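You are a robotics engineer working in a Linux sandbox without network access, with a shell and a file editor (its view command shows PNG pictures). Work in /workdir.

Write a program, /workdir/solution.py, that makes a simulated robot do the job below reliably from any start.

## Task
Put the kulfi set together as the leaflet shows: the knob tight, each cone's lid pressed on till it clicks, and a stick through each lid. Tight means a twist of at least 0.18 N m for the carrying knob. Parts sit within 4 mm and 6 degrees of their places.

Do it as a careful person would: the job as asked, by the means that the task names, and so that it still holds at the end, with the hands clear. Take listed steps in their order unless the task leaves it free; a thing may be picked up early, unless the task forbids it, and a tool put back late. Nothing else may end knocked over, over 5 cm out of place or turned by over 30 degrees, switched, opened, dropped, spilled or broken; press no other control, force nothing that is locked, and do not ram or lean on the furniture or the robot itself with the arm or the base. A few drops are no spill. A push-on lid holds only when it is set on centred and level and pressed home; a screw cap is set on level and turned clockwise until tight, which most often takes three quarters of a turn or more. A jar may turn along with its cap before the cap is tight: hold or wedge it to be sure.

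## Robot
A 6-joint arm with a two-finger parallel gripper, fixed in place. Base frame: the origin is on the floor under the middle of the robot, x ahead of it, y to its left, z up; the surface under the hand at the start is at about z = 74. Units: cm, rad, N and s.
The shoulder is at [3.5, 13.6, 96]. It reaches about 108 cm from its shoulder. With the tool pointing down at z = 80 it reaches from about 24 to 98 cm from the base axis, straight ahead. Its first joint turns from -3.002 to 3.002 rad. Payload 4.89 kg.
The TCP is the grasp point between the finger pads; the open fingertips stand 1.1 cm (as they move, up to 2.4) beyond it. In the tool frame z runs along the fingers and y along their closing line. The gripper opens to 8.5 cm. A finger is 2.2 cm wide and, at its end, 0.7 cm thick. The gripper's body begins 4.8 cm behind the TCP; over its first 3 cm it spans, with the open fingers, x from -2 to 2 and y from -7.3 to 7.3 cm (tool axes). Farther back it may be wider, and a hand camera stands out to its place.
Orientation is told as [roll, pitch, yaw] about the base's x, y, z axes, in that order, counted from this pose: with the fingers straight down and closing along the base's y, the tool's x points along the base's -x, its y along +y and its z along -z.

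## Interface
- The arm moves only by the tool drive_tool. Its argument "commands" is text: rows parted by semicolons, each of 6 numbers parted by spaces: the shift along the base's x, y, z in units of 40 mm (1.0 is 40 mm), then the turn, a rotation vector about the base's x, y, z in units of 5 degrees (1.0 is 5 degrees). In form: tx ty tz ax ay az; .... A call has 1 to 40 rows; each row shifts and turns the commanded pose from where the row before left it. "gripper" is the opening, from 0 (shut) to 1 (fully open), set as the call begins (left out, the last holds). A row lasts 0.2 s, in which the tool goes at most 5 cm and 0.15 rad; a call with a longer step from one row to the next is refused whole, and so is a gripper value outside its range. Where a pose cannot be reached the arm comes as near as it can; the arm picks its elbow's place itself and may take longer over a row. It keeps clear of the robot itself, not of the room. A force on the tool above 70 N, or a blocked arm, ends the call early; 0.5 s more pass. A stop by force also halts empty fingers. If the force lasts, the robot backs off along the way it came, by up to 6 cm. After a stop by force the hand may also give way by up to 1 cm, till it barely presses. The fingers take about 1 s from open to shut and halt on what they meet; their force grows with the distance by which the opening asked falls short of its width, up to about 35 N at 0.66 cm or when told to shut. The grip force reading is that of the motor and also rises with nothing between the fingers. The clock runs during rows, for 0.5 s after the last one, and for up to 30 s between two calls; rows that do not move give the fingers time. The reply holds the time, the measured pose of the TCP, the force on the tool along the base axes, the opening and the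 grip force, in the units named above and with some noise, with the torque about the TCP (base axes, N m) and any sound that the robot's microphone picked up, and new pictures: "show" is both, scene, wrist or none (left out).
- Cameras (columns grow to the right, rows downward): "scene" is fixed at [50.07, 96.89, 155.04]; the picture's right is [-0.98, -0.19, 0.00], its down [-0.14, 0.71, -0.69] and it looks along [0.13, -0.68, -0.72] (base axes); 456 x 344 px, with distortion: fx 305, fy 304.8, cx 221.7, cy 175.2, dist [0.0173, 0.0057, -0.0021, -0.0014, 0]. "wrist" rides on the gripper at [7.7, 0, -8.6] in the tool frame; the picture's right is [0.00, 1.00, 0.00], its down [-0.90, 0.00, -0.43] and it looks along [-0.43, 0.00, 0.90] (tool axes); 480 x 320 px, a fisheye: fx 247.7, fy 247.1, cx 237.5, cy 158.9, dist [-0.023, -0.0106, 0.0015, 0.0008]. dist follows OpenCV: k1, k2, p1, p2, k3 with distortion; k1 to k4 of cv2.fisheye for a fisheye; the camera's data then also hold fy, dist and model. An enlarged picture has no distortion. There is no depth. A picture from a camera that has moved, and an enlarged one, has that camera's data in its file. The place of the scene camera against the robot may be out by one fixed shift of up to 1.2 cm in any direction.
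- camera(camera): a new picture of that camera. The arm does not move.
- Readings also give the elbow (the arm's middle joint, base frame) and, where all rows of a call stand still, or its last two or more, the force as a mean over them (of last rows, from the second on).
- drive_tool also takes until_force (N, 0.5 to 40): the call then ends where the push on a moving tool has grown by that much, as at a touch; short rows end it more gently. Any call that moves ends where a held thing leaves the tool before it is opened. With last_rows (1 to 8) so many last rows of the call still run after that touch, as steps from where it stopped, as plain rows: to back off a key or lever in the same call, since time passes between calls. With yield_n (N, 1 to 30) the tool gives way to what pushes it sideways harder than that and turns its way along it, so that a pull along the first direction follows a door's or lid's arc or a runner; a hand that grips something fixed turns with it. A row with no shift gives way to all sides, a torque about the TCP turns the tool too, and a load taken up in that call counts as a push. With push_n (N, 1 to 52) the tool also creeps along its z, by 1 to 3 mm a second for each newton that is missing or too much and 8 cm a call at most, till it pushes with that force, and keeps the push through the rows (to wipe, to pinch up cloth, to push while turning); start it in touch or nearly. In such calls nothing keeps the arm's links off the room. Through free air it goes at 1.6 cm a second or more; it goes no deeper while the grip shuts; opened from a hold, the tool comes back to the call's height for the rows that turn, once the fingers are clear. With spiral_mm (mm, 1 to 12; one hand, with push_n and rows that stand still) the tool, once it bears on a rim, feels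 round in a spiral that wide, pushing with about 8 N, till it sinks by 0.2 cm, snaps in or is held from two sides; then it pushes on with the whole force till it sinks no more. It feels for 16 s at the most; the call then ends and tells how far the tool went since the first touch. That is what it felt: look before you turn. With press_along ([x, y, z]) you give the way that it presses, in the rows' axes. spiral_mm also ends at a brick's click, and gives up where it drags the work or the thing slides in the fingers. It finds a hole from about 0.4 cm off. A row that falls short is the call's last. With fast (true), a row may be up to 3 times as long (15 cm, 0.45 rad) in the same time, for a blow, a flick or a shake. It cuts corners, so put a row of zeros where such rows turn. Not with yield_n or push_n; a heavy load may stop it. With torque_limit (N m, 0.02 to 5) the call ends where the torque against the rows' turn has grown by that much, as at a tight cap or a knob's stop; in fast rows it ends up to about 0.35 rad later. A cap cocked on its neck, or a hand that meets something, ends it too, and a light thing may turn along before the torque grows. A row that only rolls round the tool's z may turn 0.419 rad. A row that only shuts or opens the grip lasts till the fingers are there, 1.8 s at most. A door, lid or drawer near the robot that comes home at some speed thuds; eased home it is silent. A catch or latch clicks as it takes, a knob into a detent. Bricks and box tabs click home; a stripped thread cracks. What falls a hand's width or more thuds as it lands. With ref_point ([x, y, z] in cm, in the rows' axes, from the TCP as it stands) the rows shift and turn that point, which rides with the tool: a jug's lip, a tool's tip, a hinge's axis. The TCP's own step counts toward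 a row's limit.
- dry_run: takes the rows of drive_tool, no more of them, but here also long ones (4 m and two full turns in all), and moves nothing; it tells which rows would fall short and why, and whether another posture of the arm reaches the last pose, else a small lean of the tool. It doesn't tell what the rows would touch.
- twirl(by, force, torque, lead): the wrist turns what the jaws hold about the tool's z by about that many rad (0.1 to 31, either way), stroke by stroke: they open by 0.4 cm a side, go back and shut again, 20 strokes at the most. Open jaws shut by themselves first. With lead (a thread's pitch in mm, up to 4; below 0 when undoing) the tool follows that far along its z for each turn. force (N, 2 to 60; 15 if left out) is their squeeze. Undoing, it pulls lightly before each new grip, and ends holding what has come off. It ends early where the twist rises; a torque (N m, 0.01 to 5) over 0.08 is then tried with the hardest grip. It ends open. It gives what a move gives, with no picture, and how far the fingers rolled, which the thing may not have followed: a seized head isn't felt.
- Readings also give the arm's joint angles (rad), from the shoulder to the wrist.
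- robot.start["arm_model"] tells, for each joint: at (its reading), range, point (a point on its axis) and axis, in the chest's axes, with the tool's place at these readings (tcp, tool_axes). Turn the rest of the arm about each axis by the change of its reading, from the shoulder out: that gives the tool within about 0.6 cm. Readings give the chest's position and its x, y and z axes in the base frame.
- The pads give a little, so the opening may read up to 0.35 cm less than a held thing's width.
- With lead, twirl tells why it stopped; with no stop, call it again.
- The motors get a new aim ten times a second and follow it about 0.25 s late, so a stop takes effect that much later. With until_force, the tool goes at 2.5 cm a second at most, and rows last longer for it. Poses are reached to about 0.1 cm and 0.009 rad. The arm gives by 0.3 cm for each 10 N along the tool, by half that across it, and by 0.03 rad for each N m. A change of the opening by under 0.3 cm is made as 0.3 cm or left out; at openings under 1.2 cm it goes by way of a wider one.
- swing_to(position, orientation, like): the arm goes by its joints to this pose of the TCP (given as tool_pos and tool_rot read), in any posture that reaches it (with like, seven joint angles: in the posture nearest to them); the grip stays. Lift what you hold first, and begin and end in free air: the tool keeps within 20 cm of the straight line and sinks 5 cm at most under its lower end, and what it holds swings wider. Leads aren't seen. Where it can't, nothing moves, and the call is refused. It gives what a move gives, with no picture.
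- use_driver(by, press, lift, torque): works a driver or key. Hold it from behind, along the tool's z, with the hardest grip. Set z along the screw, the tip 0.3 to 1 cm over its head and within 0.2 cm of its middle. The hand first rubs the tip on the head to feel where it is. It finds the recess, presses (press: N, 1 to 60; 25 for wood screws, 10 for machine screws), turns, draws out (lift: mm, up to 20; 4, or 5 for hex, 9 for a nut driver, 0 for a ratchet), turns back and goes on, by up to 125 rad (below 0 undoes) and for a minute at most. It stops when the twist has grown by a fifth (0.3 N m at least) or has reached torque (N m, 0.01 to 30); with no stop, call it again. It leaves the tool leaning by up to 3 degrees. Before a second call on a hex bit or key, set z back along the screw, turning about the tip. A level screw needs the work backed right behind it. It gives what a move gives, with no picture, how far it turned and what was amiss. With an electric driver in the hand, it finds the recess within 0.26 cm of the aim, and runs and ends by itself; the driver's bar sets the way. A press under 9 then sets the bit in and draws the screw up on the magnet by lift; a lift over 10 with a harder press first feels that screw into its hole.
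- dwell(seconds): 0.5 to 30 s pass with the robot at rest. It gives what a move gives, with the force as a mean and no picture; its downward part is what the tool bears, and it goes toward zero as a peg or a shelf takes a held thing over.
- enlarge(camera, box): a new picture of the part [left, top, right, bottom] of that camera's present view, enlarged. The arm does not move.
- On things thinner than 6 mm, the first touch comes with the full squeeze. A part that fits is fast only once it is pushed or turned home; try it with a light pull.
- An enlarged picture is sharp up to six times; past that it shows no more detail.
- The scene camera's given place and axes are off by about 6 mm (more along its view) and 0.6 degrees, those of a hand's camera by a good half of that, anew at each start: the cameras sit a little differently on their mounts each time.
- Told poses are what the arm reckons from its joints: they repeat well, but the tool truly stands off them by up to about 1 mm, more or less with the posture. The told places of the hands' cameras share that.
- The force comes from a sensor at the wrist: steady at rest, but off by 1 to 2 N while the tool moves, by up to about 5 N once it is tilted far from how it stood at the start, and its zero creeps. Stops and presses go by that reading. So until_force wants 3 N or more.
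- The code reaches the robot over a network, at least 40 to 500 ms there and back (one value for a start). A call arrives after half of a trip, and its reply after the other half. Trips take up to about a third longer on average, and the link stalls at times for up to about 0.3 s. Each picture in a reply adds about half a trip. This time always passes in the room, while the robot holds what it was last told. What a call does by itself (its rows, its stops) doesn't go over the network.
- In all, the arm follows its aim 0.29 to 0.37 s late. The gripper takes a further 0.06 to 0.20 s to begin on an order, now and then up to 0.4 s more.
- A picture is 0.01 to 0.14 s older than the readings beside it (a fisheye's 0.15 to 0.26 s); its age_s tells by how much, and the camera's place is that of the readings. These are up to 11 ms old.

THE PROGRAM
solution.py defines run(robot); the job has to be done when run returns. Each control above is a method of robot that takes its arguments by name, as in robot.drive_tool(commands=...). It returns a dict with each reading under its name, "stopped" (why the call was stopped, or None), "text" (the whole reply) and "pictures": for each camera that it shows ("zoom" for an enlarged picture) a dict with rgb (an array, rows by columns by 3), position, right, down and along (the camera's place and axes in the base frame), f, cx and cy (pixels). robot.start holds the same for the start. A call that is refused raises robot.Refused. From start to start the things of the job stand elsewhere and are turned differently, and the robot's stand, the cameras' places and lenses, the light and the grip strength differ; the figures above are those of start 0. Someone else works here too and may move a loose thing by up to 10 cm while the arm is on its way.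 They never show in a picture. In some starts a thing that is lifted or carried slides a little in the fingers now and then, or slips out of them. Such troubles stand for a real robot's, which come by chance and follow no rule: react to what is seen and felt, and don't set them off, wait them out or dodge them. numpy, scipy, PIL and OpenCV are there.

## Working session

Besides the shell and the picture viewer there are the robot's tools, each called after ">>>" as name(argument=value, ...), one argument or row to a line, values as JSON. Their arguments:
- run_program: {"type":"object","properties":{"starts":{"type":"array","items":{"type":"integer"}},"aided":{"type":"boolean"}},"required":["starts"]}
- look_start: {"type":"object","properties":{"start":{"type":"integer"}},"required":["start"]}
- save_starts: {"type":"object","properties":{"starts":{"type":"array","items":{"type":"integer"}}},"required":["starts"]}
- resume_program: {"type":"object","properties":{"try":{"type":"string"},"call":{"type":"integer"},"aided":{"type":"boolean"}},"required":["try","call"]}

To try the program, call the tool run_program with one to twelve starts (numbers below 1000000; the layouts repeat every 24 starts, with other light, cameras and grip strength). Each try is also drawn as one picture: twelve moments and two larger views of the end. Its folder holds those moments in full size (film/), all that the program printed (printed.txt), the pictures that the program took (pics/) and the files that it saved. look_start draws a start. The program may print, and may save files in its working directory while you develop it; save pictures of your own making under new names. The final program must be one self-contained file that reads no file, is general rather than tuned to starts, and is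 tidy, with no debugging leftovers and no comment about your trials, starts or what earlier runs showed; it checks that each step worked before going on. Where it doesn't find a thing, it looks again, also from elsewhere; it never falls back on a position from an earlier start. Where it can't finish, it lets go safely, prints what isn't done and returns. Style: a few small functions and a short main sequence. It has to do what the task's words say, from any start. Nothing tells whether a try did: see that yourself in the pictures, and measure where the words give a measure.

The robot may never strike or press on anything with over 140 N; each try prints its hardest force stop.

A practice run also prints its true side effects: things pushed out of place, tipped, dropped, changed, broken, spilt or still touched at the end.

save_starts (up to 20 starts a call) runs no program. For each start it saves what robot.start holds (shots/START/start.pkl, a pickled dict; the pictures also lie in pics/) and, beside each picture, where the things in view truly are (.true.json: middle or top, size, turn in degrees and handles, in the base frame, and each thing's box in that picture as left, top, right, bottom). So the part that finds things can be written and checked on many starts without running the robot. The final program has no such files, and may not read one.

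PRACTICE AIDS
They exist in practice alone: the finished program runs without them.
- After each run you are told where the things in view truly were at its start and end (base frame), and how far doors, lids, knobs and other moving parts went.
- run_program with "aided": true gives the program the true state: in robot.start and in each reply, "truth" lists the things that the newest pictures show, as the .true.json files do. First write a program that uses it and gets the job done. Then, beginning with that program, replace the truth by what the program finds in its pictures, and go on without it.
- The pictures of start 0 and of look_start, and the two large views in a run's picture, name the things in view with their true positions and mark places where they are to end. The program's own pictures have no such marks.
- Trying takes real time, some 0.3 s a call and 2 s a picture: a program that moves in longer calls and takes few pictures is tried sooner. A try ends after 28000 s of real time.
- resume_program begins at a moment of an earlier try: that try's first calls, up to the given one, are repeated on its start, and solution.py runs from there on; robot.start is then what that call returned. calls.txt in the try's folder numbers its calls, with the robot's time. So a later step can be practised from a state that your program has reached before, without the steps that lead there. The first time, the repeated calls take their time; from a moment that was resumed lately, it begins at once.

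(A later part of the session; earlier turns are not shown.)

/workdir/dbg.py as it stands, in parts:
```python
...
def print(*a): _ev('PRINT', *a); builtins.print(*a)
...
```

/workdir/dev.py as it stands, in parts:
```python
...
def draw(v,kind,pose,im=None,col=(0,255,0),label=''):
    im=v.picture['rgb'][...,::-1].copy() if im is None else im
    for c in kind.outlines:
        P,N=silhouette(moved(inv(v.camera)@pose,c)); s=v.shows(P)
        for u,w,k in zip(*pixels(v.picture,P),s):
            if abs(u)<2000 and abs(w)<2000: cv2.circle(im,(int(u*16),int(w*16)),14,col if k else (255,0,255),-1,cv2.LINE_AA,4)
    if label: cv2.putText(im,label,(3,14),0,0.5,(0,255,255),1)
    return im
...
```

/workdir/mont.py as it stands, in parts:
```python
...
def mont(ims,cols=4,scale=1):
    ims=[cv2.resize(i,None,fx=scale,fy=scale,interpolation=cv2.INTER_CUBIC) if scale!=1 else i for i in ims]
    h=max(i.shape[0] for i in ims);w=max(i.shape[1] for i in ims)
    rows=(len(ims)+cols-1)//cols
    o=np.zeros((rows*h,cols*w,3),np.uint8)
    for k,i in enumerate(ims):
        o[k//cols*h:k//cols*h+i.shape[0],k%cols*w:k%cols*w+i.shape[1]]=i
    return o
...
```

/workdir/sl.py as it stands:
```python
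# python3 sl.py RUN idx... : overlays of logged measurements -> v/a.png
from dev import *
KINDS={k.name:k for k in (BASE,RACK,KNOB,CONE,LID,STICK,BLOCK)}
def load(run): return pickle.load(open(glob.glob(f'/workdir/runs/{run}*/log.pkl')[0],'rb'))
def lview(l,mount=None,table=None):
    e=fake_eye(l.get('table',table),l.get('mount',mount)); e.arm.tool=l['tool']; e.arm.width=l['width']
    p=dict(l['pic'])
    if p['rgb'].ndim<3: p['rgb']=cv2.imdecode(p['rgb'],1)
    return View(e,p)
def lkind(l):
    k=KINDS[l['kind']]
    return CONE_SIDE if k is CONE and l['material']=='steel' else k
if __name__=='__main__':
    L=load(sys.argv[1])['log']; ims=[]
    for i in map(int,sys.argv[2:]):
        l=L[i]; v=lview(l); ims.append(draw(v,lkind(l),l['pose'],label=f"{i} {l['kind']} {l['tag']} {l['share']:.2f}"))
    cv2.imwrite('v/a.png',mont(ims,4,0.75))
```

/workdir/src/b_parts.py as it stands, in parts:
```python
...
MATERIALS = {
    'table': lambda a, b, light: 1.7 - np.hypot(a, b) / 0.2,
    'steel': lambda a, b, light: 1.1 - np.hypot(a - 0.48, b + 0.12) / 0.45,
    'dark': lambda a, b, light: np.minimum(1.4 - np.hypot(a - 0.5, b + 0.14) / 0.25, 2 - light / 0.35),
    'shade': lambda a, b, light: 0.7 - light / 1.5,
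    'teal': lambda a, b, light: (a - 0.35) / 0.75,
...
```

```bash
cd /workdir && grep -v survey runs/019_start49/events.txt | cut -c1-200 | sed -n 7,40p; echo; cut -c1-190 runs/019_start50/events.txt | sed -n 9,200p
```

```text
[48 t128.3] lowered 0.05
[51 t133.2] #3 see rack free q=0.99 [np.float64(0.99), np.float64(0.99), np.float64(1.0), np.float64(1.0)] at [62.75 28.27 75.07] d [0.04 0.02 0.07] [-0. -0.  0.]
[51 t133.2] pick knob [49.33 43.16 74.  ] tilt 0 spin -0.0 room 2.7
[55 t143.6] #4 see knob flat q=1.00 [np.float64(1.0), np.float64(0.96), np.float64(1.0), np.float64(0.96)] at [49.32 43.14 74.  ] d [-0.02 -0.03  0.  ] [0.  0.  0.3]
[58 t150.0] #5 see knob flat q=0.98 [np.float64(0.98), np.float64(0.98), np.float64(0.98), np.float64(0.98)] at [49.36 43.15 74.  ] d [0.05 0.01 0.  ] [0. 0. 0.]
[60 t155.8] width 3.01
[62 t160.1] #6 see knob held q=0.75 [np.float64(0.75), np.float64(0.75), np.float64(0.75), np.float64(0.75)] at [62.55 28.21 89.15] d [ 0.19  0.01 -0.23] [0. 0. 0.]
[63 t160.1] #7 see rack flat q=0.80 [np.float64(0.8), np.float64(0.8), np.float64(0.8), np.float64(0.8)] at [62.77 28.25 75.  ] d [0.06 0.   0.  ] [ 0.   0.  -0.2]
[65 t163.5] stop [62.92, 28.24, 87.65] [0.1, 0.6, 1.2] 3.01 None stopped in row 6: the force on the tool changed by as much as was asked; the com
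[65 t165.6] lowered 1.64
[65 t165.6] PRINT knob: the knob did not go onto the thread
[88 t227.0] #8 see knob held q=0.69 [np.float64(0.69), np.float64(0.69), np.float64(0.75), np.float64(0.7)] at [62.56 28.13 88.85] d [ 0.23 -0.01  0.06] [-0.   0.   0.1]
[89 t227.0] #9 see rack flat q=0.81 [np.float64(0.81), np.float64(0.81), np.float64(0.81), np.float64(0.81)] at [62.75 28.26 75.  ] d [-0.04  0.04  0.  ] [ 0.   0.  -0.1]
[91 t230.4] stop [63.1, 28.35, 87.72] [0.2, 0.2, 1.5] 3.01 None stopped in row 6: the force on the tool changed by as much as was asked; the com
[91 t232.5] lowered 1.65
[91 t232.5] PRINT knob: the knob did not go onto the thread
[114 t294.0] #10 see knob held q=0.71 [np.float64(0.71), np.float64(0.71), np.float64(0.71), np.float64(0.71)] at [62.77 28.22 88.91] d [ 0.01  0.03 -0.  ] [-0.  -0.   0.1]
[115 t294.0] #11 see rack flat q=0.83 [np.float64(0.83), np.float64(0.83), np.float64(0.83), np.float64(0.83)] at [62.75 28.28 75.  ] d [-0.03  0.08  0.  ] [ 0.   0.  -0.1]
[117 t297.4] stop [63.14, 28.37, 87.73] [0.1, 0.0, 1.9] 3.01 None stopped in row 6: the force on the tool changed by as much as was asked; the com
[117 t299.5] lowered 1.66
[117 t299.5] PRINT knob: the knob did not go onto the thread
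[117 t299.5] PRINT Not done: a knob could not be fitted.
[118 t302.1] real 325

[51 t110.6] #3 see rack free q=0.97 [np.float64(0.97), np.float64(0.97), np.float64(0.97), np.float64(0.97)] at [45.78 31.2  75.13] d [ 0.04 -0.01  0.13] [-0.  -0.   0.3]
[51 t110.6] pick knob [52.49 52.52 74.  ] tilt 0 spin -0.1 room 5.1
[55 t119.1] #4 see knob flat q=0.98 [np.float64(0.98), np.float64(0.96), np.float64(0.98), np.float64(0.96)] at [52.57 52.7  74.  ] d [0.08 0.18 0.  ] [0.  0.  2.3]
[58 t124.3] #5 see knob flat q=0.85 [np.float64(0.85), np.float64(0.85), np.float64(0.85), np.float64(0.85)] at [52.54 52.73 74.  ] d [-0.03  0.03  0.  ] [0.  0.  1.7]
[60 t128.8] width 3.07
[62 t133.5] #6 see knob held q=0.82 [np.float64(0.82), np.float64(0.82), np.float64(0.77), np.float64(0.79)] at [45.64 31.28 89.03] d [ 0.03  0.11 -0.11] [-0.  -0.   0.1]
[63 t133.5] #7 see rack flat q=0.81 [np.float64(0.81), np.float64(0.81), np.float64(0.81), np.float64(0.81)] at [45.81 31.19 75.  ] d [ 0.08 -0.02  0.  ] [0.  0.  0.2]
[65 t135.6] stop [45.85, 31.14, 86.96] [0.0, 0.1, 0.4] 3.04 None stopped in row 8: the force on the tool changed by as much as was asked; the com
[65 t137.7] lowered 0.84
[66 t137.7] twirl [45.75, 31.09, 86.71] [-0.05, -0.05, -0.01] 18.326 time_s: 205.3 tool_pos: [45.75, 31.09, 86.71] tool_rot: [0.002, 0.0, -2.198] ft_force: [-0
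[67 t205.3] twirl [45.78, 31.08, 86.47] [-0.01, -0.13, 0.02] 15.708 time_s: 270.4 tool_pos: [45.78, 31.08, 86.47] tool_rot: [-0.007, -0.007, -2.192] ft_force:
[68 t270.4] twirl [45.8, 31.1, 86.45] [-0.07, -0.05, 0.01] 3.648 : the twist at the wrist rose to the torque asked for
[70 t308.0] #8 see knob free q=0.98 [np.float64(0.98), np.float64(0.98), np.float64(1.0), np.float64(1.0)] at [45.72 31.16 83.08] d [-0.1  -0.03  0.18] [-0.  -0.  -0.1]
[70 t308.0] pick cone [70.12  1.25 74.  ] tilt 0 spin -0.1 room 4.4
[74 t317.4] #9 see cone flat q=1.00 [np.float64(1.0), np.float64(1.0), np.float64(1.0), np.float64(1.0)] at [70.24  1.35 74.  ] d [0.12 0.1  0.  ] [0.  0.  0.3]
[77 t322.8] #10 see cone flat q=1.00 [np.float64(1.0), np.float64(1.0), np.float64(1.0), np.float64(1.0)] at [70.23  1.37 74.  ] d [-0.01  0.02  0.  ] [0.  0.  0.4]
[79 t327.3] width 4.11
[81 t333.6] #11 see cone held q=0.98 [np.float64(0.98), np.float64(0.98), np.float64(0.98), np.float64(0.98)] at [46.05 35.85 84.42] d [-0.2   0.11  0.04] [ 0.  -0.  -0.1]
[82 t333.6] #12 see rack flat q=0.91 [np.float64(0.91), np.float64(0.91), np.float64(0.91), np.float64(0.91)] at [45.79 31.19 75.  ] d [-0.02 -0.    0.  ] [0. 0. 0.]
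[84 t335.9] stop [46.09, 35.38, 83.04] [-0.4, 0.7, 0.6] 4.11 None stopped in row 18: the force on the tool changed by as much as was asked; the co
[84 t340.2] lowered -0.05
[87 t344.4] #13 see cone free q=0.94 [np.float64(0.94), np.float64(0.94), np.float64(0.94), np.float64(0.94)] at [46.12 35.63 74.88] d [ 0.02  0.05 -0.12] [-0.  -0.  -0.1]
[87 t344.4] pick cone [67.65 20.74 74.  ] tilt 0 spin -0.1 room 5.1
[91 t352.5] #14 see cone flat q=1.00 [np.float64(1.0), np.float64(1.0), np.float64(1.0), np.float64(1.0)] at [67.72 20.85 74.  ] d [0.07 0.11 0.  ] [0. 0. 0.]
[94 t357.6] #15 see cone flat q=1.00 [np.float64(1.0), np.float64(1.0), np.float64(1.0), np.float64(1.0)] at [67.73 20.83 74.  ] d [ 0.01 -0.02  0.  ] [0. 0. 0.]
[96 t362.2] width 4.11
[98 t366.5] #16 see cone held q=0.98 [np.float64(0.95), np.float64(0.98), np.float64(0.95), np.float64(0.98)] at [45.51 26.93 84.5 ] d [-0.18  0.07  0.04] [ 0.   0.  -0.1]
[99 t366.5] #17 see rack flat q=0.67 [np.float64(0.67), np.float64(0.67), np.float64(0.67), np.float64(0.67)] at [45.83 31.27 75.  ] d [0.03 0.08 0.  ] [0.  0.  0.1]
[101 t368.8] stop [45.57, 26.71, 83.02] [-0.3, 0.3, 0.7] 4.11 None stopped in row 18: the force on the tool changed by as much as was asked; the co
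[101 t372.9] lowered -0.06
[104 t377.1] #18 see cone free q=1.00 [np.float64(1.0), np.float64(1.0), np.float64(1.0), np.float64(1.0)] at [45.57 26.85 74.89] d [ 0.04 -0.03 -0.11] [-0.  -0.  -0.1]
[104 t377.1] pick cone [78.83  4.84 74.  ] tilt 0 spin 0.1 room 5.8
[108 t386.4] #19 see cone flat q=1.00 [np.float64(1.0), np.float64(1.0), np.float64(1.0), np.float64(1.0)] at [78.96  4.95 74.  ] d [0.13 0.11 0.  ] [0. 0. 0.]
[111 t391.5] #20 see cone flat q=1.00 [np.float64(1.0), np.float64(1.0), np.float64(1.0), np.float64(1.0)] at [78.96  4.95 74.  ] d [0.   0.01 0.  ] [ 0.  0. -0.]
[113 t396.2] width 4.24
[115 t402.1] #21 see cone held q=1.00 [np.float64(1.0), np.float64(1.0), np.float64(1.0), np.float64(1.0)] at [52.29 35.41 84.56] d [-0.11  0.08  0.03] [ 0.   0.  -0.1]
[116 t402.1] #22 see rack flat q=0.72 [np.float64(0.72), np.float64(0.72), np.float64(0.72), np.float64(0.72)] at [45.79 31.18 75.  ] d [-0.04 -0.09  0.  ] [ 0.   0.  -0.1]
[118 t404.4] stop [52.28, 35.07, 83.07] [0.7, 0.8, -0.6] 4.24 None stopped in row 18: the force on the tool changed by as much as was asked; the co
[118 t408.6] lowered -0.06
[121 t412.8] #23 see cone free q=1.00 [np.float64(1.0), np.float64(1.0), np.float64(1.0), np.float64(1.0)] at [52.31 35.14 74.86] d [ 0.03  0.   -0.14] [-0.   0.   0.1]
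[121 t412.8] pick cone [76.08 24.64 74.  ] tilt 0 spin 0.1 room 7.0
[125 t420.9] #24 see cone flat q=1.00 [np.float64(1.0), np.float64(1.0), np.float64(1.0), np.float64(1.0)] at [76.12 24.78 74.  ] d [0.05 0.14 0.  ] [ 0.   0.  -0.1]
[128 t426.0] #25 see cone flat q=1.00 [np.float64(1.0), np.float64(1.0), np.float64(1.0), np.float64(1.0)] at [76.13 24.77 74.  ] d [ 0.   -0.01  0.  ] [ 0.   0.  -0.2]
[130 t430.5] width 4.24
[132 t436.2] #26 see cone held q=1.00 [np.float64(1.0), np.float64(1.0), np.float64(1.0), np.float64(1.0)] at [39.88 36.07 84.52] d [-0.05  0.05  0.01] [ 0.  -0.  -0.1]
[133 t436.2] #27 see rack flat q=0.54 [np.float64(0.54), np.float64(0.54), np.float64(0.54), np.float64(0.54)] at [45.86 31.16 75.  ] d [ 0.08 -0.01  0.  ] [ 0.  0. -0.]
[135 t438.5] stop [39.93, 35.92, 83.02] [-0.2, 0.3, 0.7] 4.24 None stopped in row 19: the force on the tool changed by as much as was asked; the co
[135 t442.8] lowered -0.04
[138 t447.0] #28 see cone free q=1.00 [np.float64(1.0), np.float64(1.0), np.float64(1.0), np.float64(1.0)] at [40.   36.02 74.93] d [ 0.01  0.03 -0.07] [-0.  -0.   0.1]
[138 t447.0] pick cone [88.76 -1.92 74.  ] tilt 0 spin -0.0 room 9.8
[142 t458.3] #29 see cone flat q=1.00 [np.float64(1.0), np.float64(1.0), np.float64(1.0), np.float64(1.0)] at [88.87 -1.88 74.  ] d [0.11 0.04 0.  ] [0.  0.  0.2]
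[145 t463.4] #30 see cone flat q=1.00 [np.float64(1.0), np.float64(1.0), np.float64(1.0), np.float64(1.0)] at [88.91 -1.87 74.  ] d [0.05 0.01 0.  ] [0.  0.  0.1]
[147 t467.9] width 4.21
[149 t474.2] #31 see cone held q=1.00 [np.float64(1.0), np.float64(1.0), np.float64(1.0), np.float64(1.0)] at [51.81 26.48 84.42] d [-0.08  0.12  0.06] [ 0. -0. -0.]
[150 t474.2] #32 see rack flat q=0.45 [np.float64(0.45), np.float64(0.45), np.float64(0.45), np.float64(0.45)] at [45.83 31.19 75.  ] d [-0.03  0.03  0.  ] [0. 0. 0.]
[152 t476.5] stop [51.68, 26.26, 83.03] [0.0, 0.3, 0.0] 4.21 None stopped in row 18: the force on the tool changed by as much as was asked; the co
[152 t480.7] lowered -0.05
[155 t484.9] #33 see cone free q=1.00 [np.float64(1.0), np.float64(1.0), np.float64(1.0), np.float64(1.0)] at [51.71 26.36 74.9 ] d [ 0.   -0.01 -0.1 ] [-0.   0.   0.1]
[155 t484.9] pick cone [85.82 26.43 74.  ] tilt 0 spin -0.1 room 5.3
[159 t493.0] #34 see cone flat q=1.00 [np.float64(1.0), np.float64(1.0), np.float64(1.0), np.float64(1.0)] at [85.97 26.54 74.  ] d [0.15 0.11 0.  ] [ 0.   0.  -0.1]
[162 t498.1] #35 see cone flat q=1.00 [np.float64(1.0), np.float64(1.0), np.float64(1.0), np.float64(1.0)] at [85.98 26.55 74.  ] d [0.01 0.01 0.  ] [0. 0. 0.]
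[164 t502.6] width 4.24
[166 t508.6] #36 see cone held q=1.00 [np.float64(1.0), np.float64(1.0), np.float64(1.0), np.float64(1.0)] at [39.37 27.4  84.44] d [-0.06  0.14  0.04] [ 0.  -0.  -0.1]
[167 t508.6] #37 see rack flat q=0.44 [np.float64(0.44), np.float64(0.44), np.float64(0.44), np.float64(0.44)] at [45.89 31.19 75.  ] d [ 0.06 -0.    0.  ] [ 0.  0. -0.]
[169 t510.8] stop [39.35, 27.05, 83.06] [-0.2, 0.6, 0.5] 4.24 None stopped in row 18: the force on the tool changed by as much as was asked; the co
[169 t515.0] lowered -0.05
[172 t519.2] #38 see cone free q=1.00 [np.float64(1.0), np.float64(1.0), np.float64(1.0), np.float64(1.0)] at [39.4  27.16 74.88] d [-0.   -0.07 -0.12] [-0. -0. -0.]
[172 t519.2] pick lid [38.48  7.98 74.  ] tilt 0 spin -0.1 room 5.4
[176 t528.6] #39 see lid flat q=1.00 [np.float64(1.0), np.float64(1.0), np.float64(1.0), np.float64(1.0)] at [38.55  8.04 74.  ] d [0.06 0.06 0.  ] [ 0.   0.  -0.9]
[179 t533.7] #40 see lid flat q=1.00 [np.float64(1.0), np.float64(1.0), np.float64(1.0), np.float64(1.0)] at [38.52  8.03 74.  ] d [-0.03 -0.01  0.  ] [ 0.   0.  -0.3]
[181 t538.2] width 1.4
[183 t544.8] #41 see lid held q=1.00 [np.float64(1.0), np.float64(1.0), np.float64(1.0), np.float64(1.0)] at [46.11 35.65 91.56] d [-0.02  0.11 -0.09] [-0.  -0.  -0.1]
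[184 t544.8] #42 see cone flat q=0.73 [np.float64(0.73), np.float64(0.73), np.float64(0.73), np.float64(0.73)] at [46.12 35.51 75.  ] d [-0.08 -0.06  0.  ] [0.  0.  0.2]
[186 t547.2] stop [46.24, 35.45, 86.17] [-0.1, 0.4, 1.0] 1.4 None stopped in row 8: the force on the tool changed by as much as was asked; the com
[186 t549.4] lowered 0.25
[189 t553.4] stop [46.12, 35.56, 86.06] [-0.6, 0.2, 0.7] 2.08 None stopped in row 7: the force on the tool changed by as much as was asked; the com
[192 t558.4] stop [46.16, 35.59, 85.89] [-0.9, -0.4, 14.1] 2.08 snap 
[194 t561.5] #43 see lid free q=0.86 [np.float64(0.86), np.float64(0.86), np.float64(0.86), np.float64(0.86)] at [46.16 35.53 82.51] d [-0.04 -0.05  0.11] [ 0.   0.  -0.2]
[194 t561.5] pick lid [42.34 -3.18 74.  ] tilt 0 spin -0.0 room 5.4
[198 t573.0] #44 see lid flat q=1.00 [np.float64(1.0), np.float64(1.0), np.float64(1.0), np.float64(1.0)] at [42.39 -3.13 74.  ] d [0.05 0.05 0.  ] [ 0.   0.  -1.4]
[201 t578.1] #45 see lid flat q=1.00 [np.float64(1.0), np.float64(1.0), np.float64(1.0), np.float64(1.0)] at [42.37 -3.12 74.  ] d [-0.02  0.    0.  ] [ 0.  0. -0.]
[203 t582.7] width 1.43
[205 t589.4] #46 see lid held q=1.00 [np.float64(1.0), np.float64(1.0), np.float64(1.0), np.float64(1.0)] at [45.58 26.9  91.54] d [-0.03  0.1  -0.08] [-0.  -0.   0.2]
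[206 t589.4] #47 see cone flat q=0.78 [np.float64(0.78), np.float64(0.78), np.float64(0.78), np.float64(0.78)] at [45.6  26.78 75.  ] d [ 0.01 -0.02  0.  ] [ 0.   0.  -0.7]
[208 t591.8] stop [45.64, 26.66, 86.15] [0.0, 0.3, 0.7] 1.43 None stopped in row 8: the force on the tool changed by as much as was asked; the com
[208 t594.0] lowered 0.23
[211 t598.2] stop [45.61, 26.77, 86.07] [-0.3, 1.0, 1.0] 2.13 None stopped in row 7: the force on the tool changed by as much as was asked; the com
[214 t603.3] stop [45.61, 26.83, 85.89] [-2.6, -0.3, 15.3] 2.16 snap 
[216 t606.5] #48 see lid free q=1.00 [np.float64(1.0), np.float64(1.0), np.float64(1.0), np.float64(1.0)] at [45.58 26.77 82.52] d [-0.01 -0.03  0.12] [ 0.   0.  -0.3]
[216 t606.5] pick lid [56.7   9.82 74.  ] tilt 0 spin 0.1 room 5.4
[220 t614.5] #49 see lid flat q=1.00 [np.float64(1.0), np.float64(1.0), np.float64(1.0), np.float64(1.0)] at [56.76  9.98 74.  ] d [0.06 0.16 0.  ] [0.  0.  0.9]
[223 t619.7] #50 see lid flat q=1.00 [np.float64(1.0), np.float64(1.0), np.float64(1.0), np.float64(1.0)] at [56.7   9.98 74.  ] d [-0.05  0.    0.  ] [0.  0.  0.4]
[225 t624.0] width 1.43
[227 t628.9] #51 see lid held q=1.00 [np.float64(1.0), np.float64(1.0), np.float64(1.0), np.float64(1.0)] at [52.29 35.25 91.6 ] d [ 0.05  0.11 -0.14] [-0. -0.  0.]
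[228 t628.9] #52 see cone flat q=0.73 [np.float64(0.73), np.float64(0.73), np.float64(0.73), np.float64(0.73)] at [52.25 35.13 75.  ] d [-0.14 -0.01  0.  ] [ 0.   0.  -0.9]
[230 t631.3] stop [52.48, 35.13, 86.16] [-0.6, 0.3, 0.9] 1.43 None stopped in row 8: the force on the tool changed by as much as was asked; the com
[230 t633.5] lowered 0.28
[233 t637.5] stop [52.22, 35.07, 86.05] [-0.3, 0.0, 0.6] 2.13 None stopped in row 7: the force on the tool changed by as much as was asked; the com
[237 t644.0] stop [52.26, 35.11, 85.9] [-2.8, -0.7, 19.1] 2.16 snap 
[239 t647.1] #53 see lid free q=0.95 [np.float64(0.95), np.float64(0.95), np.float64(0.95), np.float64(0.95)] at [52.35 35.19 82.59] d [-0.03  0.05  0.19] [ 0.   0.  -0.2]
[239 t647.1] pick lid [ 59.66 -14.15  74.  ] tilt 0 spin -0.0 room 5.4
[243 t657.7] #54 see lid flat q=1.00 [np.float64(1.0), np.float64(1.0), np.float64(1.0), np.float64(1.0)] at [ 59.74 -14.08  74.  ] d [0.09 0.08 0.  ] [ 0.   0.  -0.6]
[246 t662.8] #55 see lid flat q=1.00 [np.float64(1.0), np.float64(1.0), np.float64(1.0), np.float64(1.0)] at [ 59.75 -14.05  74.  ] d [0.   0.03 0.  ] [ 0.   0.  -0.2]
[248 t667.4] width 1.35
[250 t675.1] #56 see lid held q=0.96 [np.float64(0.96), np.float64(0.96), np.float64(0.88), np.float64(0.88)] at [39.96 36.11 91.52] d [ 0.01  0.13 -0.19] [-0. -0.  0.]
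[251 t675.1] #57 see cone flat q=0.80 [np.float64(0.8), np.float64(0.8), np.float64(0.8), np.float64(0.8)] at [39.92 35.97 75.  ] d [-0.1  -0.04  0.  ] [ 0.   0.  -0.4]
[253 t677.4] stop [39.99, 35.85, 86.6] [-0.6, 0.5, 0.2] 1.33 None stopped in row 6: the force on the tool changed by as much as was asked; the com
[253 t679.5] lowered 0.72
[256 t683.7] stop [39.87, 35.91, 86.49] [-0.9, 0.4, 1.3] 2.16 None stopped in row 6: the force on the tool changed by as much as was asked; the com
[260 t690.0] stop [40.03, 35.98, 86.34] [-0.4, 0.1, 0.0] 2.13 snap stopped in row 4: the force on the tool passed its limit at 70 N (the readings a
[262 t693.5] #58 see lid free q=0.95 [np.float64(0.95), np.float64(0.95), np.float64(0.95), np.float64(0.95)] at [39.8  35.97 82.54] d [-0.22 -0.04  0.14] [ 0.   0.  -0.4]
[262 t693.5] pick lid [ 72.81 -17.68  74.  ] tilt 0 spin -0.1 room 5.1
[266 t705.5] #59 see lid flat q=1.00 [np.float64(1.0), np.float64(1.0), np.float64(1.0), np.float64(1.0)] at [ 72.64 -17.49  74.  ] d [-0.17  0.2   0.  ] [ 0.   0.  -0.2]
[269 t710.6] #60 see lid flat q=1.00 [np.float64(1.0), np.float64(1.0), np.float64(1.0), np.float64(1.0)] at [ 72.63 -17.5   74.  ] d [-0.01 -0.01  0.  ] [0.  0.  0.1]
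[271 t715.1] width 1.4
[273 t721.8] #61 see lid held q=1.00 [np.float64(1.0), np.float64(1.0), np.float64(1.0), np.float64(1.0)] at [51.67 26.42 91.59] d [ 0.07  0.08 -0.14] [-0. -0.  0.]
[274 t721.8] #62 see cone flat q=0.69 [np.float64(0.69), np.float64(0.69), np.float64(0.69), np.float64(0.69)] at [51.65 26.35 75.  ] d [-0.12 -0.01  0.  ] [0.  0.  0.3]
[276 t724.2] stop [51.68, 26.21, 86.2] [-1.0, 0.5, 1.0] 1.4 None stopped in row 8: the force on the tool changed by as much as was asked; the com
[276 t726.4] lowered 0.27
[279 t730.6] stop [51.78, 26.45, 86.06] [-0.6, 0.3, 0.9] 2.08 None stopped in row 8: the force on the tool changed by as much as was asked; the com
[282 t735.7] stop [51.78, 26.45, 85.9] [-0.6, 0.5, 14.1] 2.13 snap 
[284 t738.8] #63 see lid free q=1.00 [np.float64(1.0), np.float64(1.0), np.float64(1.0), np.float64(1.0)] at [51.67 26.35 82.58] d [-0.1  -0.02  0.18] [ 0.  -0.  -0.1]
[284 t738.8] pick lid [82.47 13.01 74.  ] tilt 0 spin 0.0 room 5.4
[288 t747.4] #64 see lid flat q=1.00 [np.float64(1.0), np.float64(1.0), np.float64(1.0), np.float64(1.0)] at [82.48 13.2  74.  ] d [0.01 0.19 0.  ] [0.  0.  0.1]
[291 t752.6] #65 see lid flat q=1.00 [np.float64(1.0), np.float64(1.0), np.float64(1.0), np.float64(1.0)] at [82.44 13.22 74.  ] d [-0.04  0.01  0.  ] [0. 0. 1.]
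[293 t756.9] width 1.33
[295 t763.0] #66 see lid held q=0.88 [np.float64(0.88), np.float64(0.88), np.float64(0.88), np.float64(0.88)] at [39.31 27.3  91.53] d [ 0.02  0.1  -0.16] [-0.  -0.   0.1]
[296 t763.0] #67 see cone flat q=0.69 [np.float64(0.69), np.float64(0.69), np.float64(0.69), np.float64(0.69)] at [39.36 27.13 75.  ] d [-0.04 -0.1   0.  ] [ 0.   0.  -0.3]
[298 t765.4] stop [39.42, 27.05, 86.6] [-0.5, 0.6, 0.7] 1.33 None stopped in row 8: the force on the tool changed by as much as was asked; the com
[298 t767.5] lowered 0.66
[301 t771.9] stop [39.45, 27.19, 86.09] [-0.6, 0.1, 0.8] 2.16 None stopped in row 7: the force on the tool changed by as much as was asked; the com
[305 t778.4] stop [39.49, 27.23, 85.9] [-2.0, -0.4, 21.2] 2.21 snap 
[307 t781.6] #68 see lid free q=1.00 [np.float64(1.0), np.float64(1.0), np.float64(1.0), np.float64(1.0)] at [39.37 27.17 82.55] d [-0.03 -0.06  0.15] [ 0.  -0.  -0.2]
[307 t781.6] pick stick [80.03 45.71 74.5 ] tilt 0 spin 0.3 room 1.4
[311 t789.4] #69 see stick flat q=0.72 [np.float64(0.67), np.float64(0.72), np.float64(0.73), np.float64(0.73)] at [80.09 45.91 74.5 ] d [0.06 0.2  0.  ] [0. 0. 0.]
[314 t794.6] #70 see stick flat q=0.73 [np.float64(0.72), np.float64(0.73), np.float64(0.77), np.float64(0.77)] at [80.05 45.87 74.5 ] d [-0.04 -0.04 -0.  ] [0. 0. 0.]
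[316 t799.1] width 0.39
[318 t803.6] #71 see stick held q=0.80 [np.float64(0.8), np.float64(0.8), np.float64(0.77), np.float64(0.71)] at [46.14 35.78 86.89] d [-0.06  0.11  0.06] [-0. -0.  0.]
[319 t803.6] #72 see lid flat q=0.83 [np.float64(0.83), np.float64(0.83), np.float64(0.83), np.float64(0.83)] at [46.16 35.57 82.4 ] d [-0.04 -0.01  0.  ] [ 0.   0.  -0.9]
[321 t805.4] stop [46.3, 35.59, 97.6] [-0.6, 0.5, 0.8] 0.39 None stopped in row 6: the force on the tool changed by as much as was asked; the com
[321 t807.2] lowered 8.93
[321 t807.2] PRINT stick: the stick did not go through its lid
[342 t852.2] survey block(68,92)
[344 t857.7] #73 see stick held q=0.77 [np.float64(0.77), np.float64(0.77), np.float64(0.74), np.float64(0.74)] at [46.24 35.56 86.97] d [-0.04 -0.01 -0.03] [-0. -0.  0.]
[345 t857.7] #74 see lid flat q=0.83 [np.float64(0.83), np.float64(0.83), np.float64(0.83), np.float64(0.83)] at [46.16 35.57 82.4 ] d [-0.04  0.09  0.  ] [ 0.   0.  -0.8]
[347 t859.5] stop [46.26, 35.52, 88.61] [-0.7, 0.5, 0.6] 0.39 None stopped in row 36: the force on the tool changed by as much as was asked; the co
[347 t867.3] lowered -0.04
[349 t871.5] PRINT stick: no stick is in sight and in reach
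[372 t920.7] survey block(83,50) stick(85,54) stick(84,49) stick(81,54) stick(81,50) stick(84,46)
[372 t920.7] pick stick [80.51 49.67 74.5 ] tilt 8 spin 0.3 room 1.1
[376 t930.2] #75 see stick flat q=0.77 [np.float64(0.77), np.float64(0.73), np.float64(0.7), np.float64(0.7)] at [80.5  49.91 74.5 ] d [-0.02  0.25  0.  ] [0. 0. 0.]
[379 t935.4] #76 see stick flat q=0.74 [np.float64(0.7), np.float64(0.74), np.float64(0.7), np.float64(0.7)] at [80.4  49.89 74.5 ] d [-0.09 -0.03 -0.  ] [0. 0. 0.]
[381 t940.0] width 0.39
[383 t945.9] #77 see stick held q=0.85 [np.float64(0.85), np.float64(0.85), np.float64(0.84), np.float64(0.83)] at [45.41 26.44 86.92] d [ 0.22  0.12 -0.03] [ 0.   0.  -0.5]
[384 t945.9] #78 see lid flat q=0.98 [np.float64(0.98), np.float64(0.98), np.float64(0.98), np.float64(0.98)] at [45.57 26.82 82.4 ] d [-0.01  0.13  0.  ] [ 0.   0.  -0.2]
[386 t947.7] stop [45.7, 27.11, 97.61] [-0.3, 0.1, 0.4] 0.39 None stopped in row 6: the force on the tool changed by as much as was asked; the com
[386 t949.5] lowered 9.03
[386 t949.5] PRINT stick: the stick did not go through its lid
[407 t993.0] survey block(69,92)
[409 t999.6] #79 see stick held q=0.89 [np.float64(0.89), np.float64(0.89), np.float64(0.82), np.float64(0.8)] at [45.45 26.64 87.14] d [ 0.08 -0.05 -0.21] [-0.   0.   0.4]
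[410 t999.6] #80 see lid flat q=0.95 [np.float64(0.95), np.float64(0.95), np.float64(0.95), np.float64(0.95)] at [45.66 26.69 82.4 ] d [0.04 0.01 0.  ] [0.  0.  0.3]
[412 t1001.4] stop [45.9, 26.39, 97.59] [-0.9, 0.1, 0.2] 0.39 None stopped in row 5: the force on the tool changed by as much as was asked; the com
[412 t1003.0] lowered 9.21
[412 t1003.0] PRINT stick: the stick did not go through its lid
[412 t1003.0] PRINT Not done: a stick could not be fitted.
[413 t1004.7] real 1106
```

```bash
cd /workdir && python3 - <<'E'
from sl import *
L=pickle.load(open('runs/019_start50/log.pkl','rb'))['log']; M=pickle.load(open('runs/019_start49/log.pkl','rb'))['log']
ims=[]
for l in [M[5],M[6],L[56],L[57],L[69],L[70],L[71],L[72],L[73],L[77],L[78],L[58]]:
    v=lview(l); ims.append(draw(v,lkind(l),l['pose'],label=f"{l['kind']} {l['tag']} {l['share']:.2f}")); print(v.picture['rgb'].shape, round(v.picture['f']))
cv2.imwrite('v/a.png',mont(ims,4,0.9))
E
```

```text
(480, 480, 3) 781
(480, 480, 3) 781
(480, 480, 3) 728
(480, 480, 3) 1402
(480, 480, 3) 1122
(480, 480, 3) 607
(480, 480, 3) 608
(480, 480, 3) 1505
(480, 480, 3) 611
(480, 480, 3) 547
(480, 480, 3) 1409
(480, 480, 3) 1151
```

View /workdir/v/a.png

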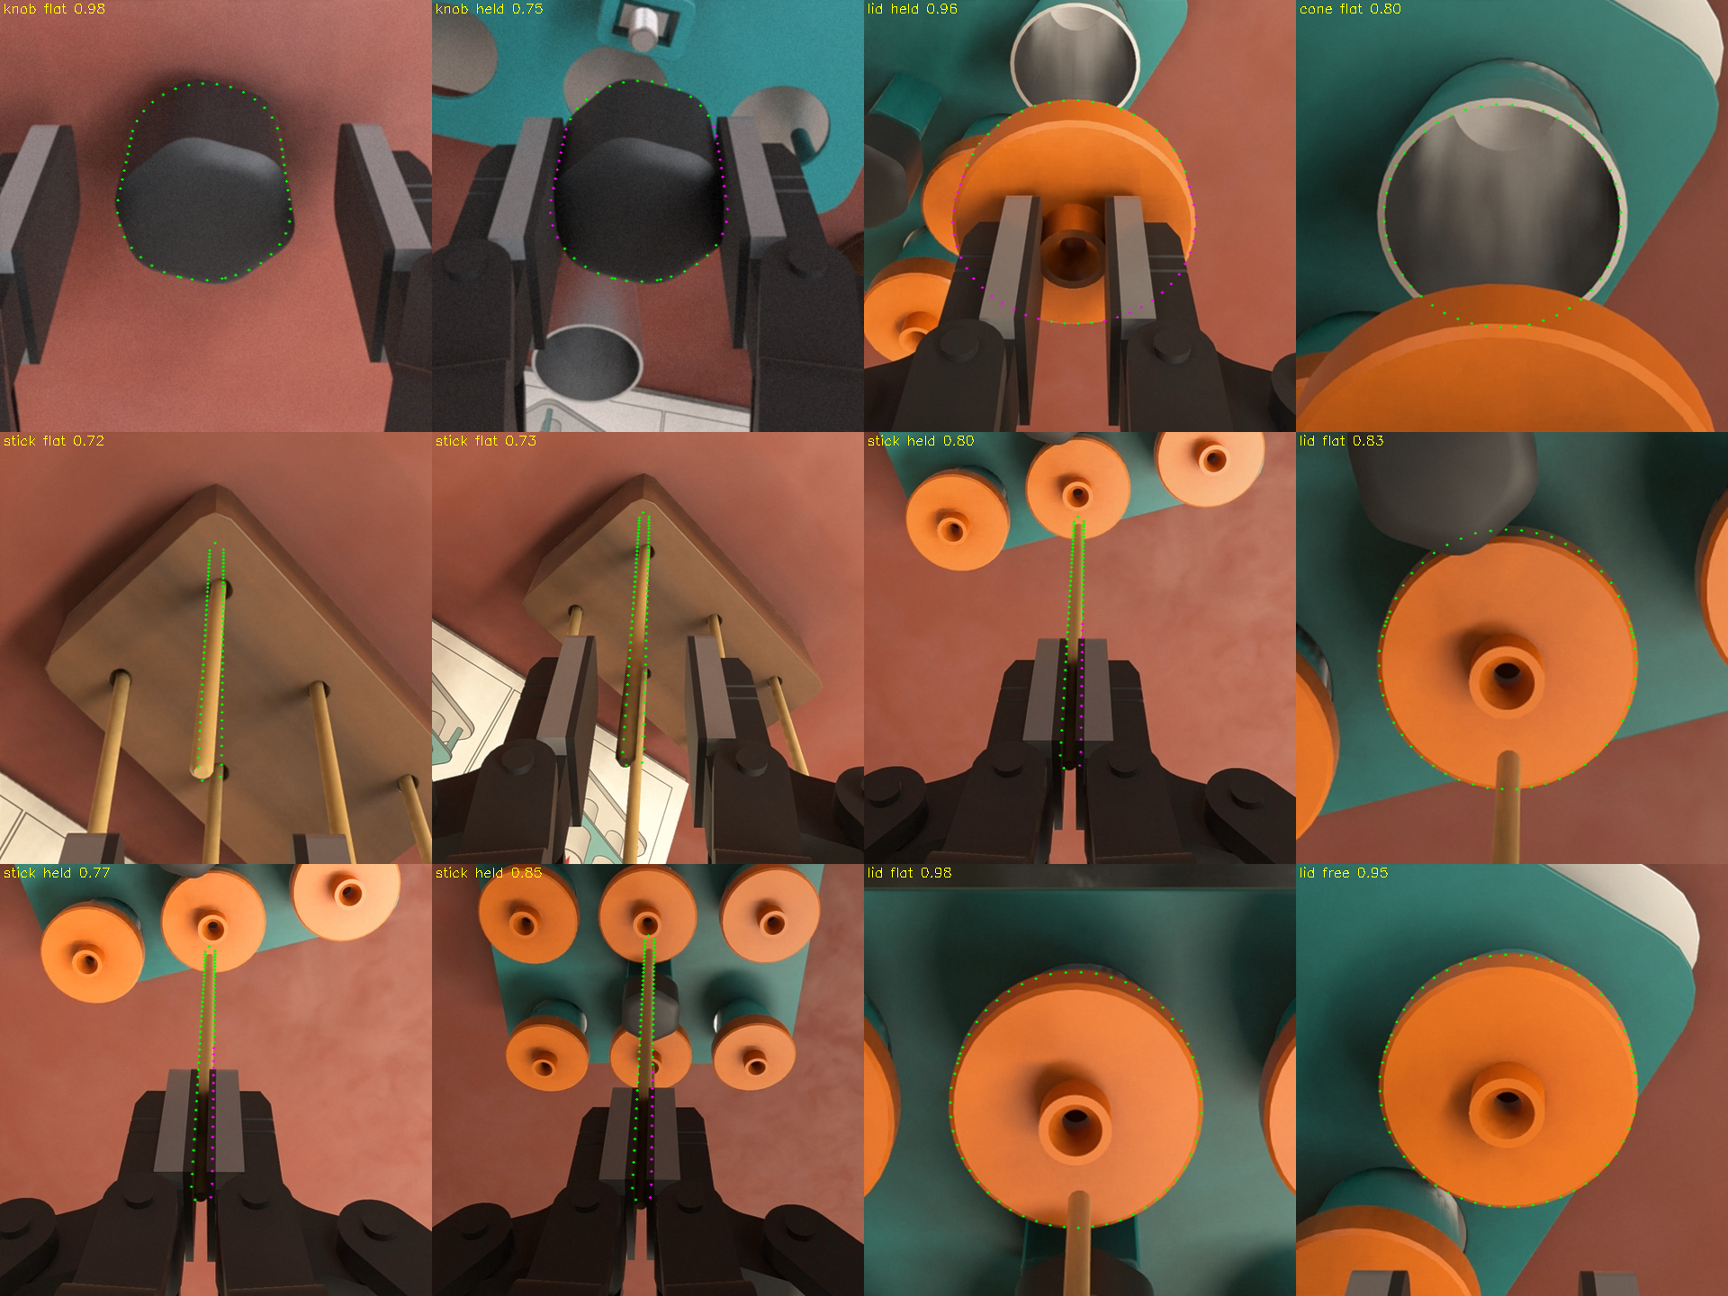

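```bash
cd /workdir
cat > solution.py <<'E'
def run(robot):
    r = robot.drive_tool(commands='0 0 0 0 0 0', push_n=8, spiral_mm=4)
    print(r['text'])
    r = robot.drive_tool(commands='0 0 0 0 0 0;0 0 0 0 0 0')
    print(r['tool_pos'], r['ft_force'], r['width'])
E
```

```text
(no output)
```

>>> resume_program(
  try="019_start49",
  call=117,
)

```text
start 49: the program ran to its end; ended at 306 s after 2 calls; force stops 0; side effects: ku knob is still touched; picture: runs/020_start49/film.png
truly, at the start (base frame, cm): carrier base middle [62.7, 28.2, 79.1], turned -88.0 degrees; cone rack middle [56.8, 57.6, 77.9], turned -3.0 degrees; kulfi cone middle [71.5, 10.7, 78.1], turned -5.0 degrees; bamboo stick middle [79.5, 50.5, 81.5], turned -119.0 degrees; kulfi cone middle [78.3, 3.1, 78.1], turned -171.0 degrees; bamboo stick middle [77.5, 47.0, 81.5], turned -119.0 degrees; kulfi cone middle [86.7, -2.9, 78.1], turned 33.0 degrees; bamboo stick middle [75.6, 43.5, 81.5], turned -119.0 degrees; kulfi cone middle [77.4, 30.4, 78.1], turned 27.0 degrees; bamboo stick middle [83.0, 49.0, 81.5], turned -119.0 degrees; kulfi cone middle [83.0, 19.5, 78.1], turned -100.0 degrees; bamboo stick middle [80.8, 45.2, 81.5], turned -119.0 degrees; kulfi cone middle [69.6, -17.8, 78.1], turned -33.0 degrees; bamboo stick middle [79.1, 42.0, 81.5], turned -119.0 degrees; carrying knob middle [49.3, 43.2, 75.5], turned -167.0 degrees; cone lid middle [54.9, -13.2, 75.0], turned 99.0 degrees
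truly, at the end (base frame, cm): carrier base middle [62.7, 28.3, 79.1], turned -88.0 degrees; cone rack middle [62.8, 28.3, 78.9], turned 92.0 degrees; kulfi cone middle [71.5, 10.7, 78.1], turned -5.0 degrees; bamboo stick middle [79.5, 50.5, 81.5], turned -119.0 degrees; kulfi cone middle [78.3, 3.1, 78.1], turned -171.0 degrees; bamboo stick middle [77.5, 47.0, 81.5], turned -119.0 degrees; kulfi cone middle [86.7, -2.9, 78.1], turned 33.0 degrees; bamboo stick middle [75.6, 43.5, 81.5], turned -119.0 degrees; kulfi cone middle [77.4, 30.4, 78.1], turned 27.0 degrees; bamboo stick middle [83.0, 49.0, 81.5], turned -119.0 degrees; kulfi cone middle [83.0, 19.5, 78.1], turned -100.0 degrees; bamboo stick middle [80.8, 45.2, 81.5], turned -119.0 degrees; bamboo stick middle [79.1, 42.0, 81.5], turned -119.0 degrees; carrying knob middle [62.7, 28.3, 85.1], turned -178.0 degrees; cone lid middle [54.9, -13.2, 75.0], turned 99.0 degrees; cone lid middle [43.3, 1.2, 75.0], turned -18.0 degrees
time_s: 304.1
tool_pos: [62.96, 28.32, 87.05]
tool_rot: [-0.005, 0.007, 0.299]
ft_force: [0.1, 0.5, 1.5]
mean force: [-1.05, -0.78, 7.58]
torque: [-0.06, -0.04, 0.01]
width: 3.01
gripper_force: 30.8
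joint angles: [0.251, 0.49, 0.0, 1.681, 2.166, 1.576, -0.047]
elbow: [25.2, 5.71, 133.5]
joints allow a turn about the tool's z of: [2.967, -2.967]
the tool went since the first touch: [-0.17, -0.07, -0.67]
chest position: [-0.02, 0.02, 96.02]
chest axes: [[1.0, 0.0, 0.0], [0.0, 1.0, 0.0], [0.0, 0.0, 1.0]]
stopped in row 1: it sank and bears again, or is held from two sides; the commanded pose is now the measured one
[62.96, 28.33, 87.05] [0.0, 0.7, 1.1] 3.01
```

```bash
cd /workdir && python3 - <<'E'
from sl import *
L=pickle.load(open('runs/019_start50/log.pkl','rb'))['log']
ims=[]
for i in (69,71,72,77,78,79):
    l=L[i]; v=lview(l); rgb=cv2.GaussianBlur(v.picture['rgb'].astype(np.float32),(0,0),.7)
    r,g,b=np.moveaxis(np.log((rgb+8)/(v.eye.table_colour+8)),-1,0); A=g-r;B=g-b
    m=np.clip(MATERIALS['bamboo'](A,B,g),0,1)
    ims.append(np.hstack([np.clip(x*255,0,255).astype(np.uint8)[...,None].repeat(3,2) for x in (m,(A+.3)/1.0,(B+.2)/1.4)]))
cv2.imwrite('v/a.png',mont(ims,2,0.55))
l=L[72]; v=lview(l); rgb=cv2.GaussianBlur(v.picture['rgb'].astype(np.float32),(0,0),2)
r,g,b=np.moveaxis(np.log((rgb+8)/(v.eye.table_colour+8)),-1,0)
for p in ((236,370),(236,390),(236,440),(200,350),(150,250),(230,118),(100,430)): print(p,(g-r)[p[::-1]].round(2),(g-b)[p[::-1]].round(2),g[p[::-1]].round(2),v.picture['rgb'][p[::-1]])
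E
```

```text
(236, 370) 0.09 0.34 0.11 [142  86  45]
(236, 390) 0.13 0.32 0.12 [138  86  46]
(236, 440) 0.19 0.31 0.12 [128  85  46]
(200, 350) -0.05 0.53 0.42 [225 118  50]
(150, 250) -0.08 0.53 0.27 [200 100  42]
(230, 118) -0.13 0.85 -0.26 [124  54   7]
(100, 430) 0.04 -0.02 -0.02 [133  74  58]
```

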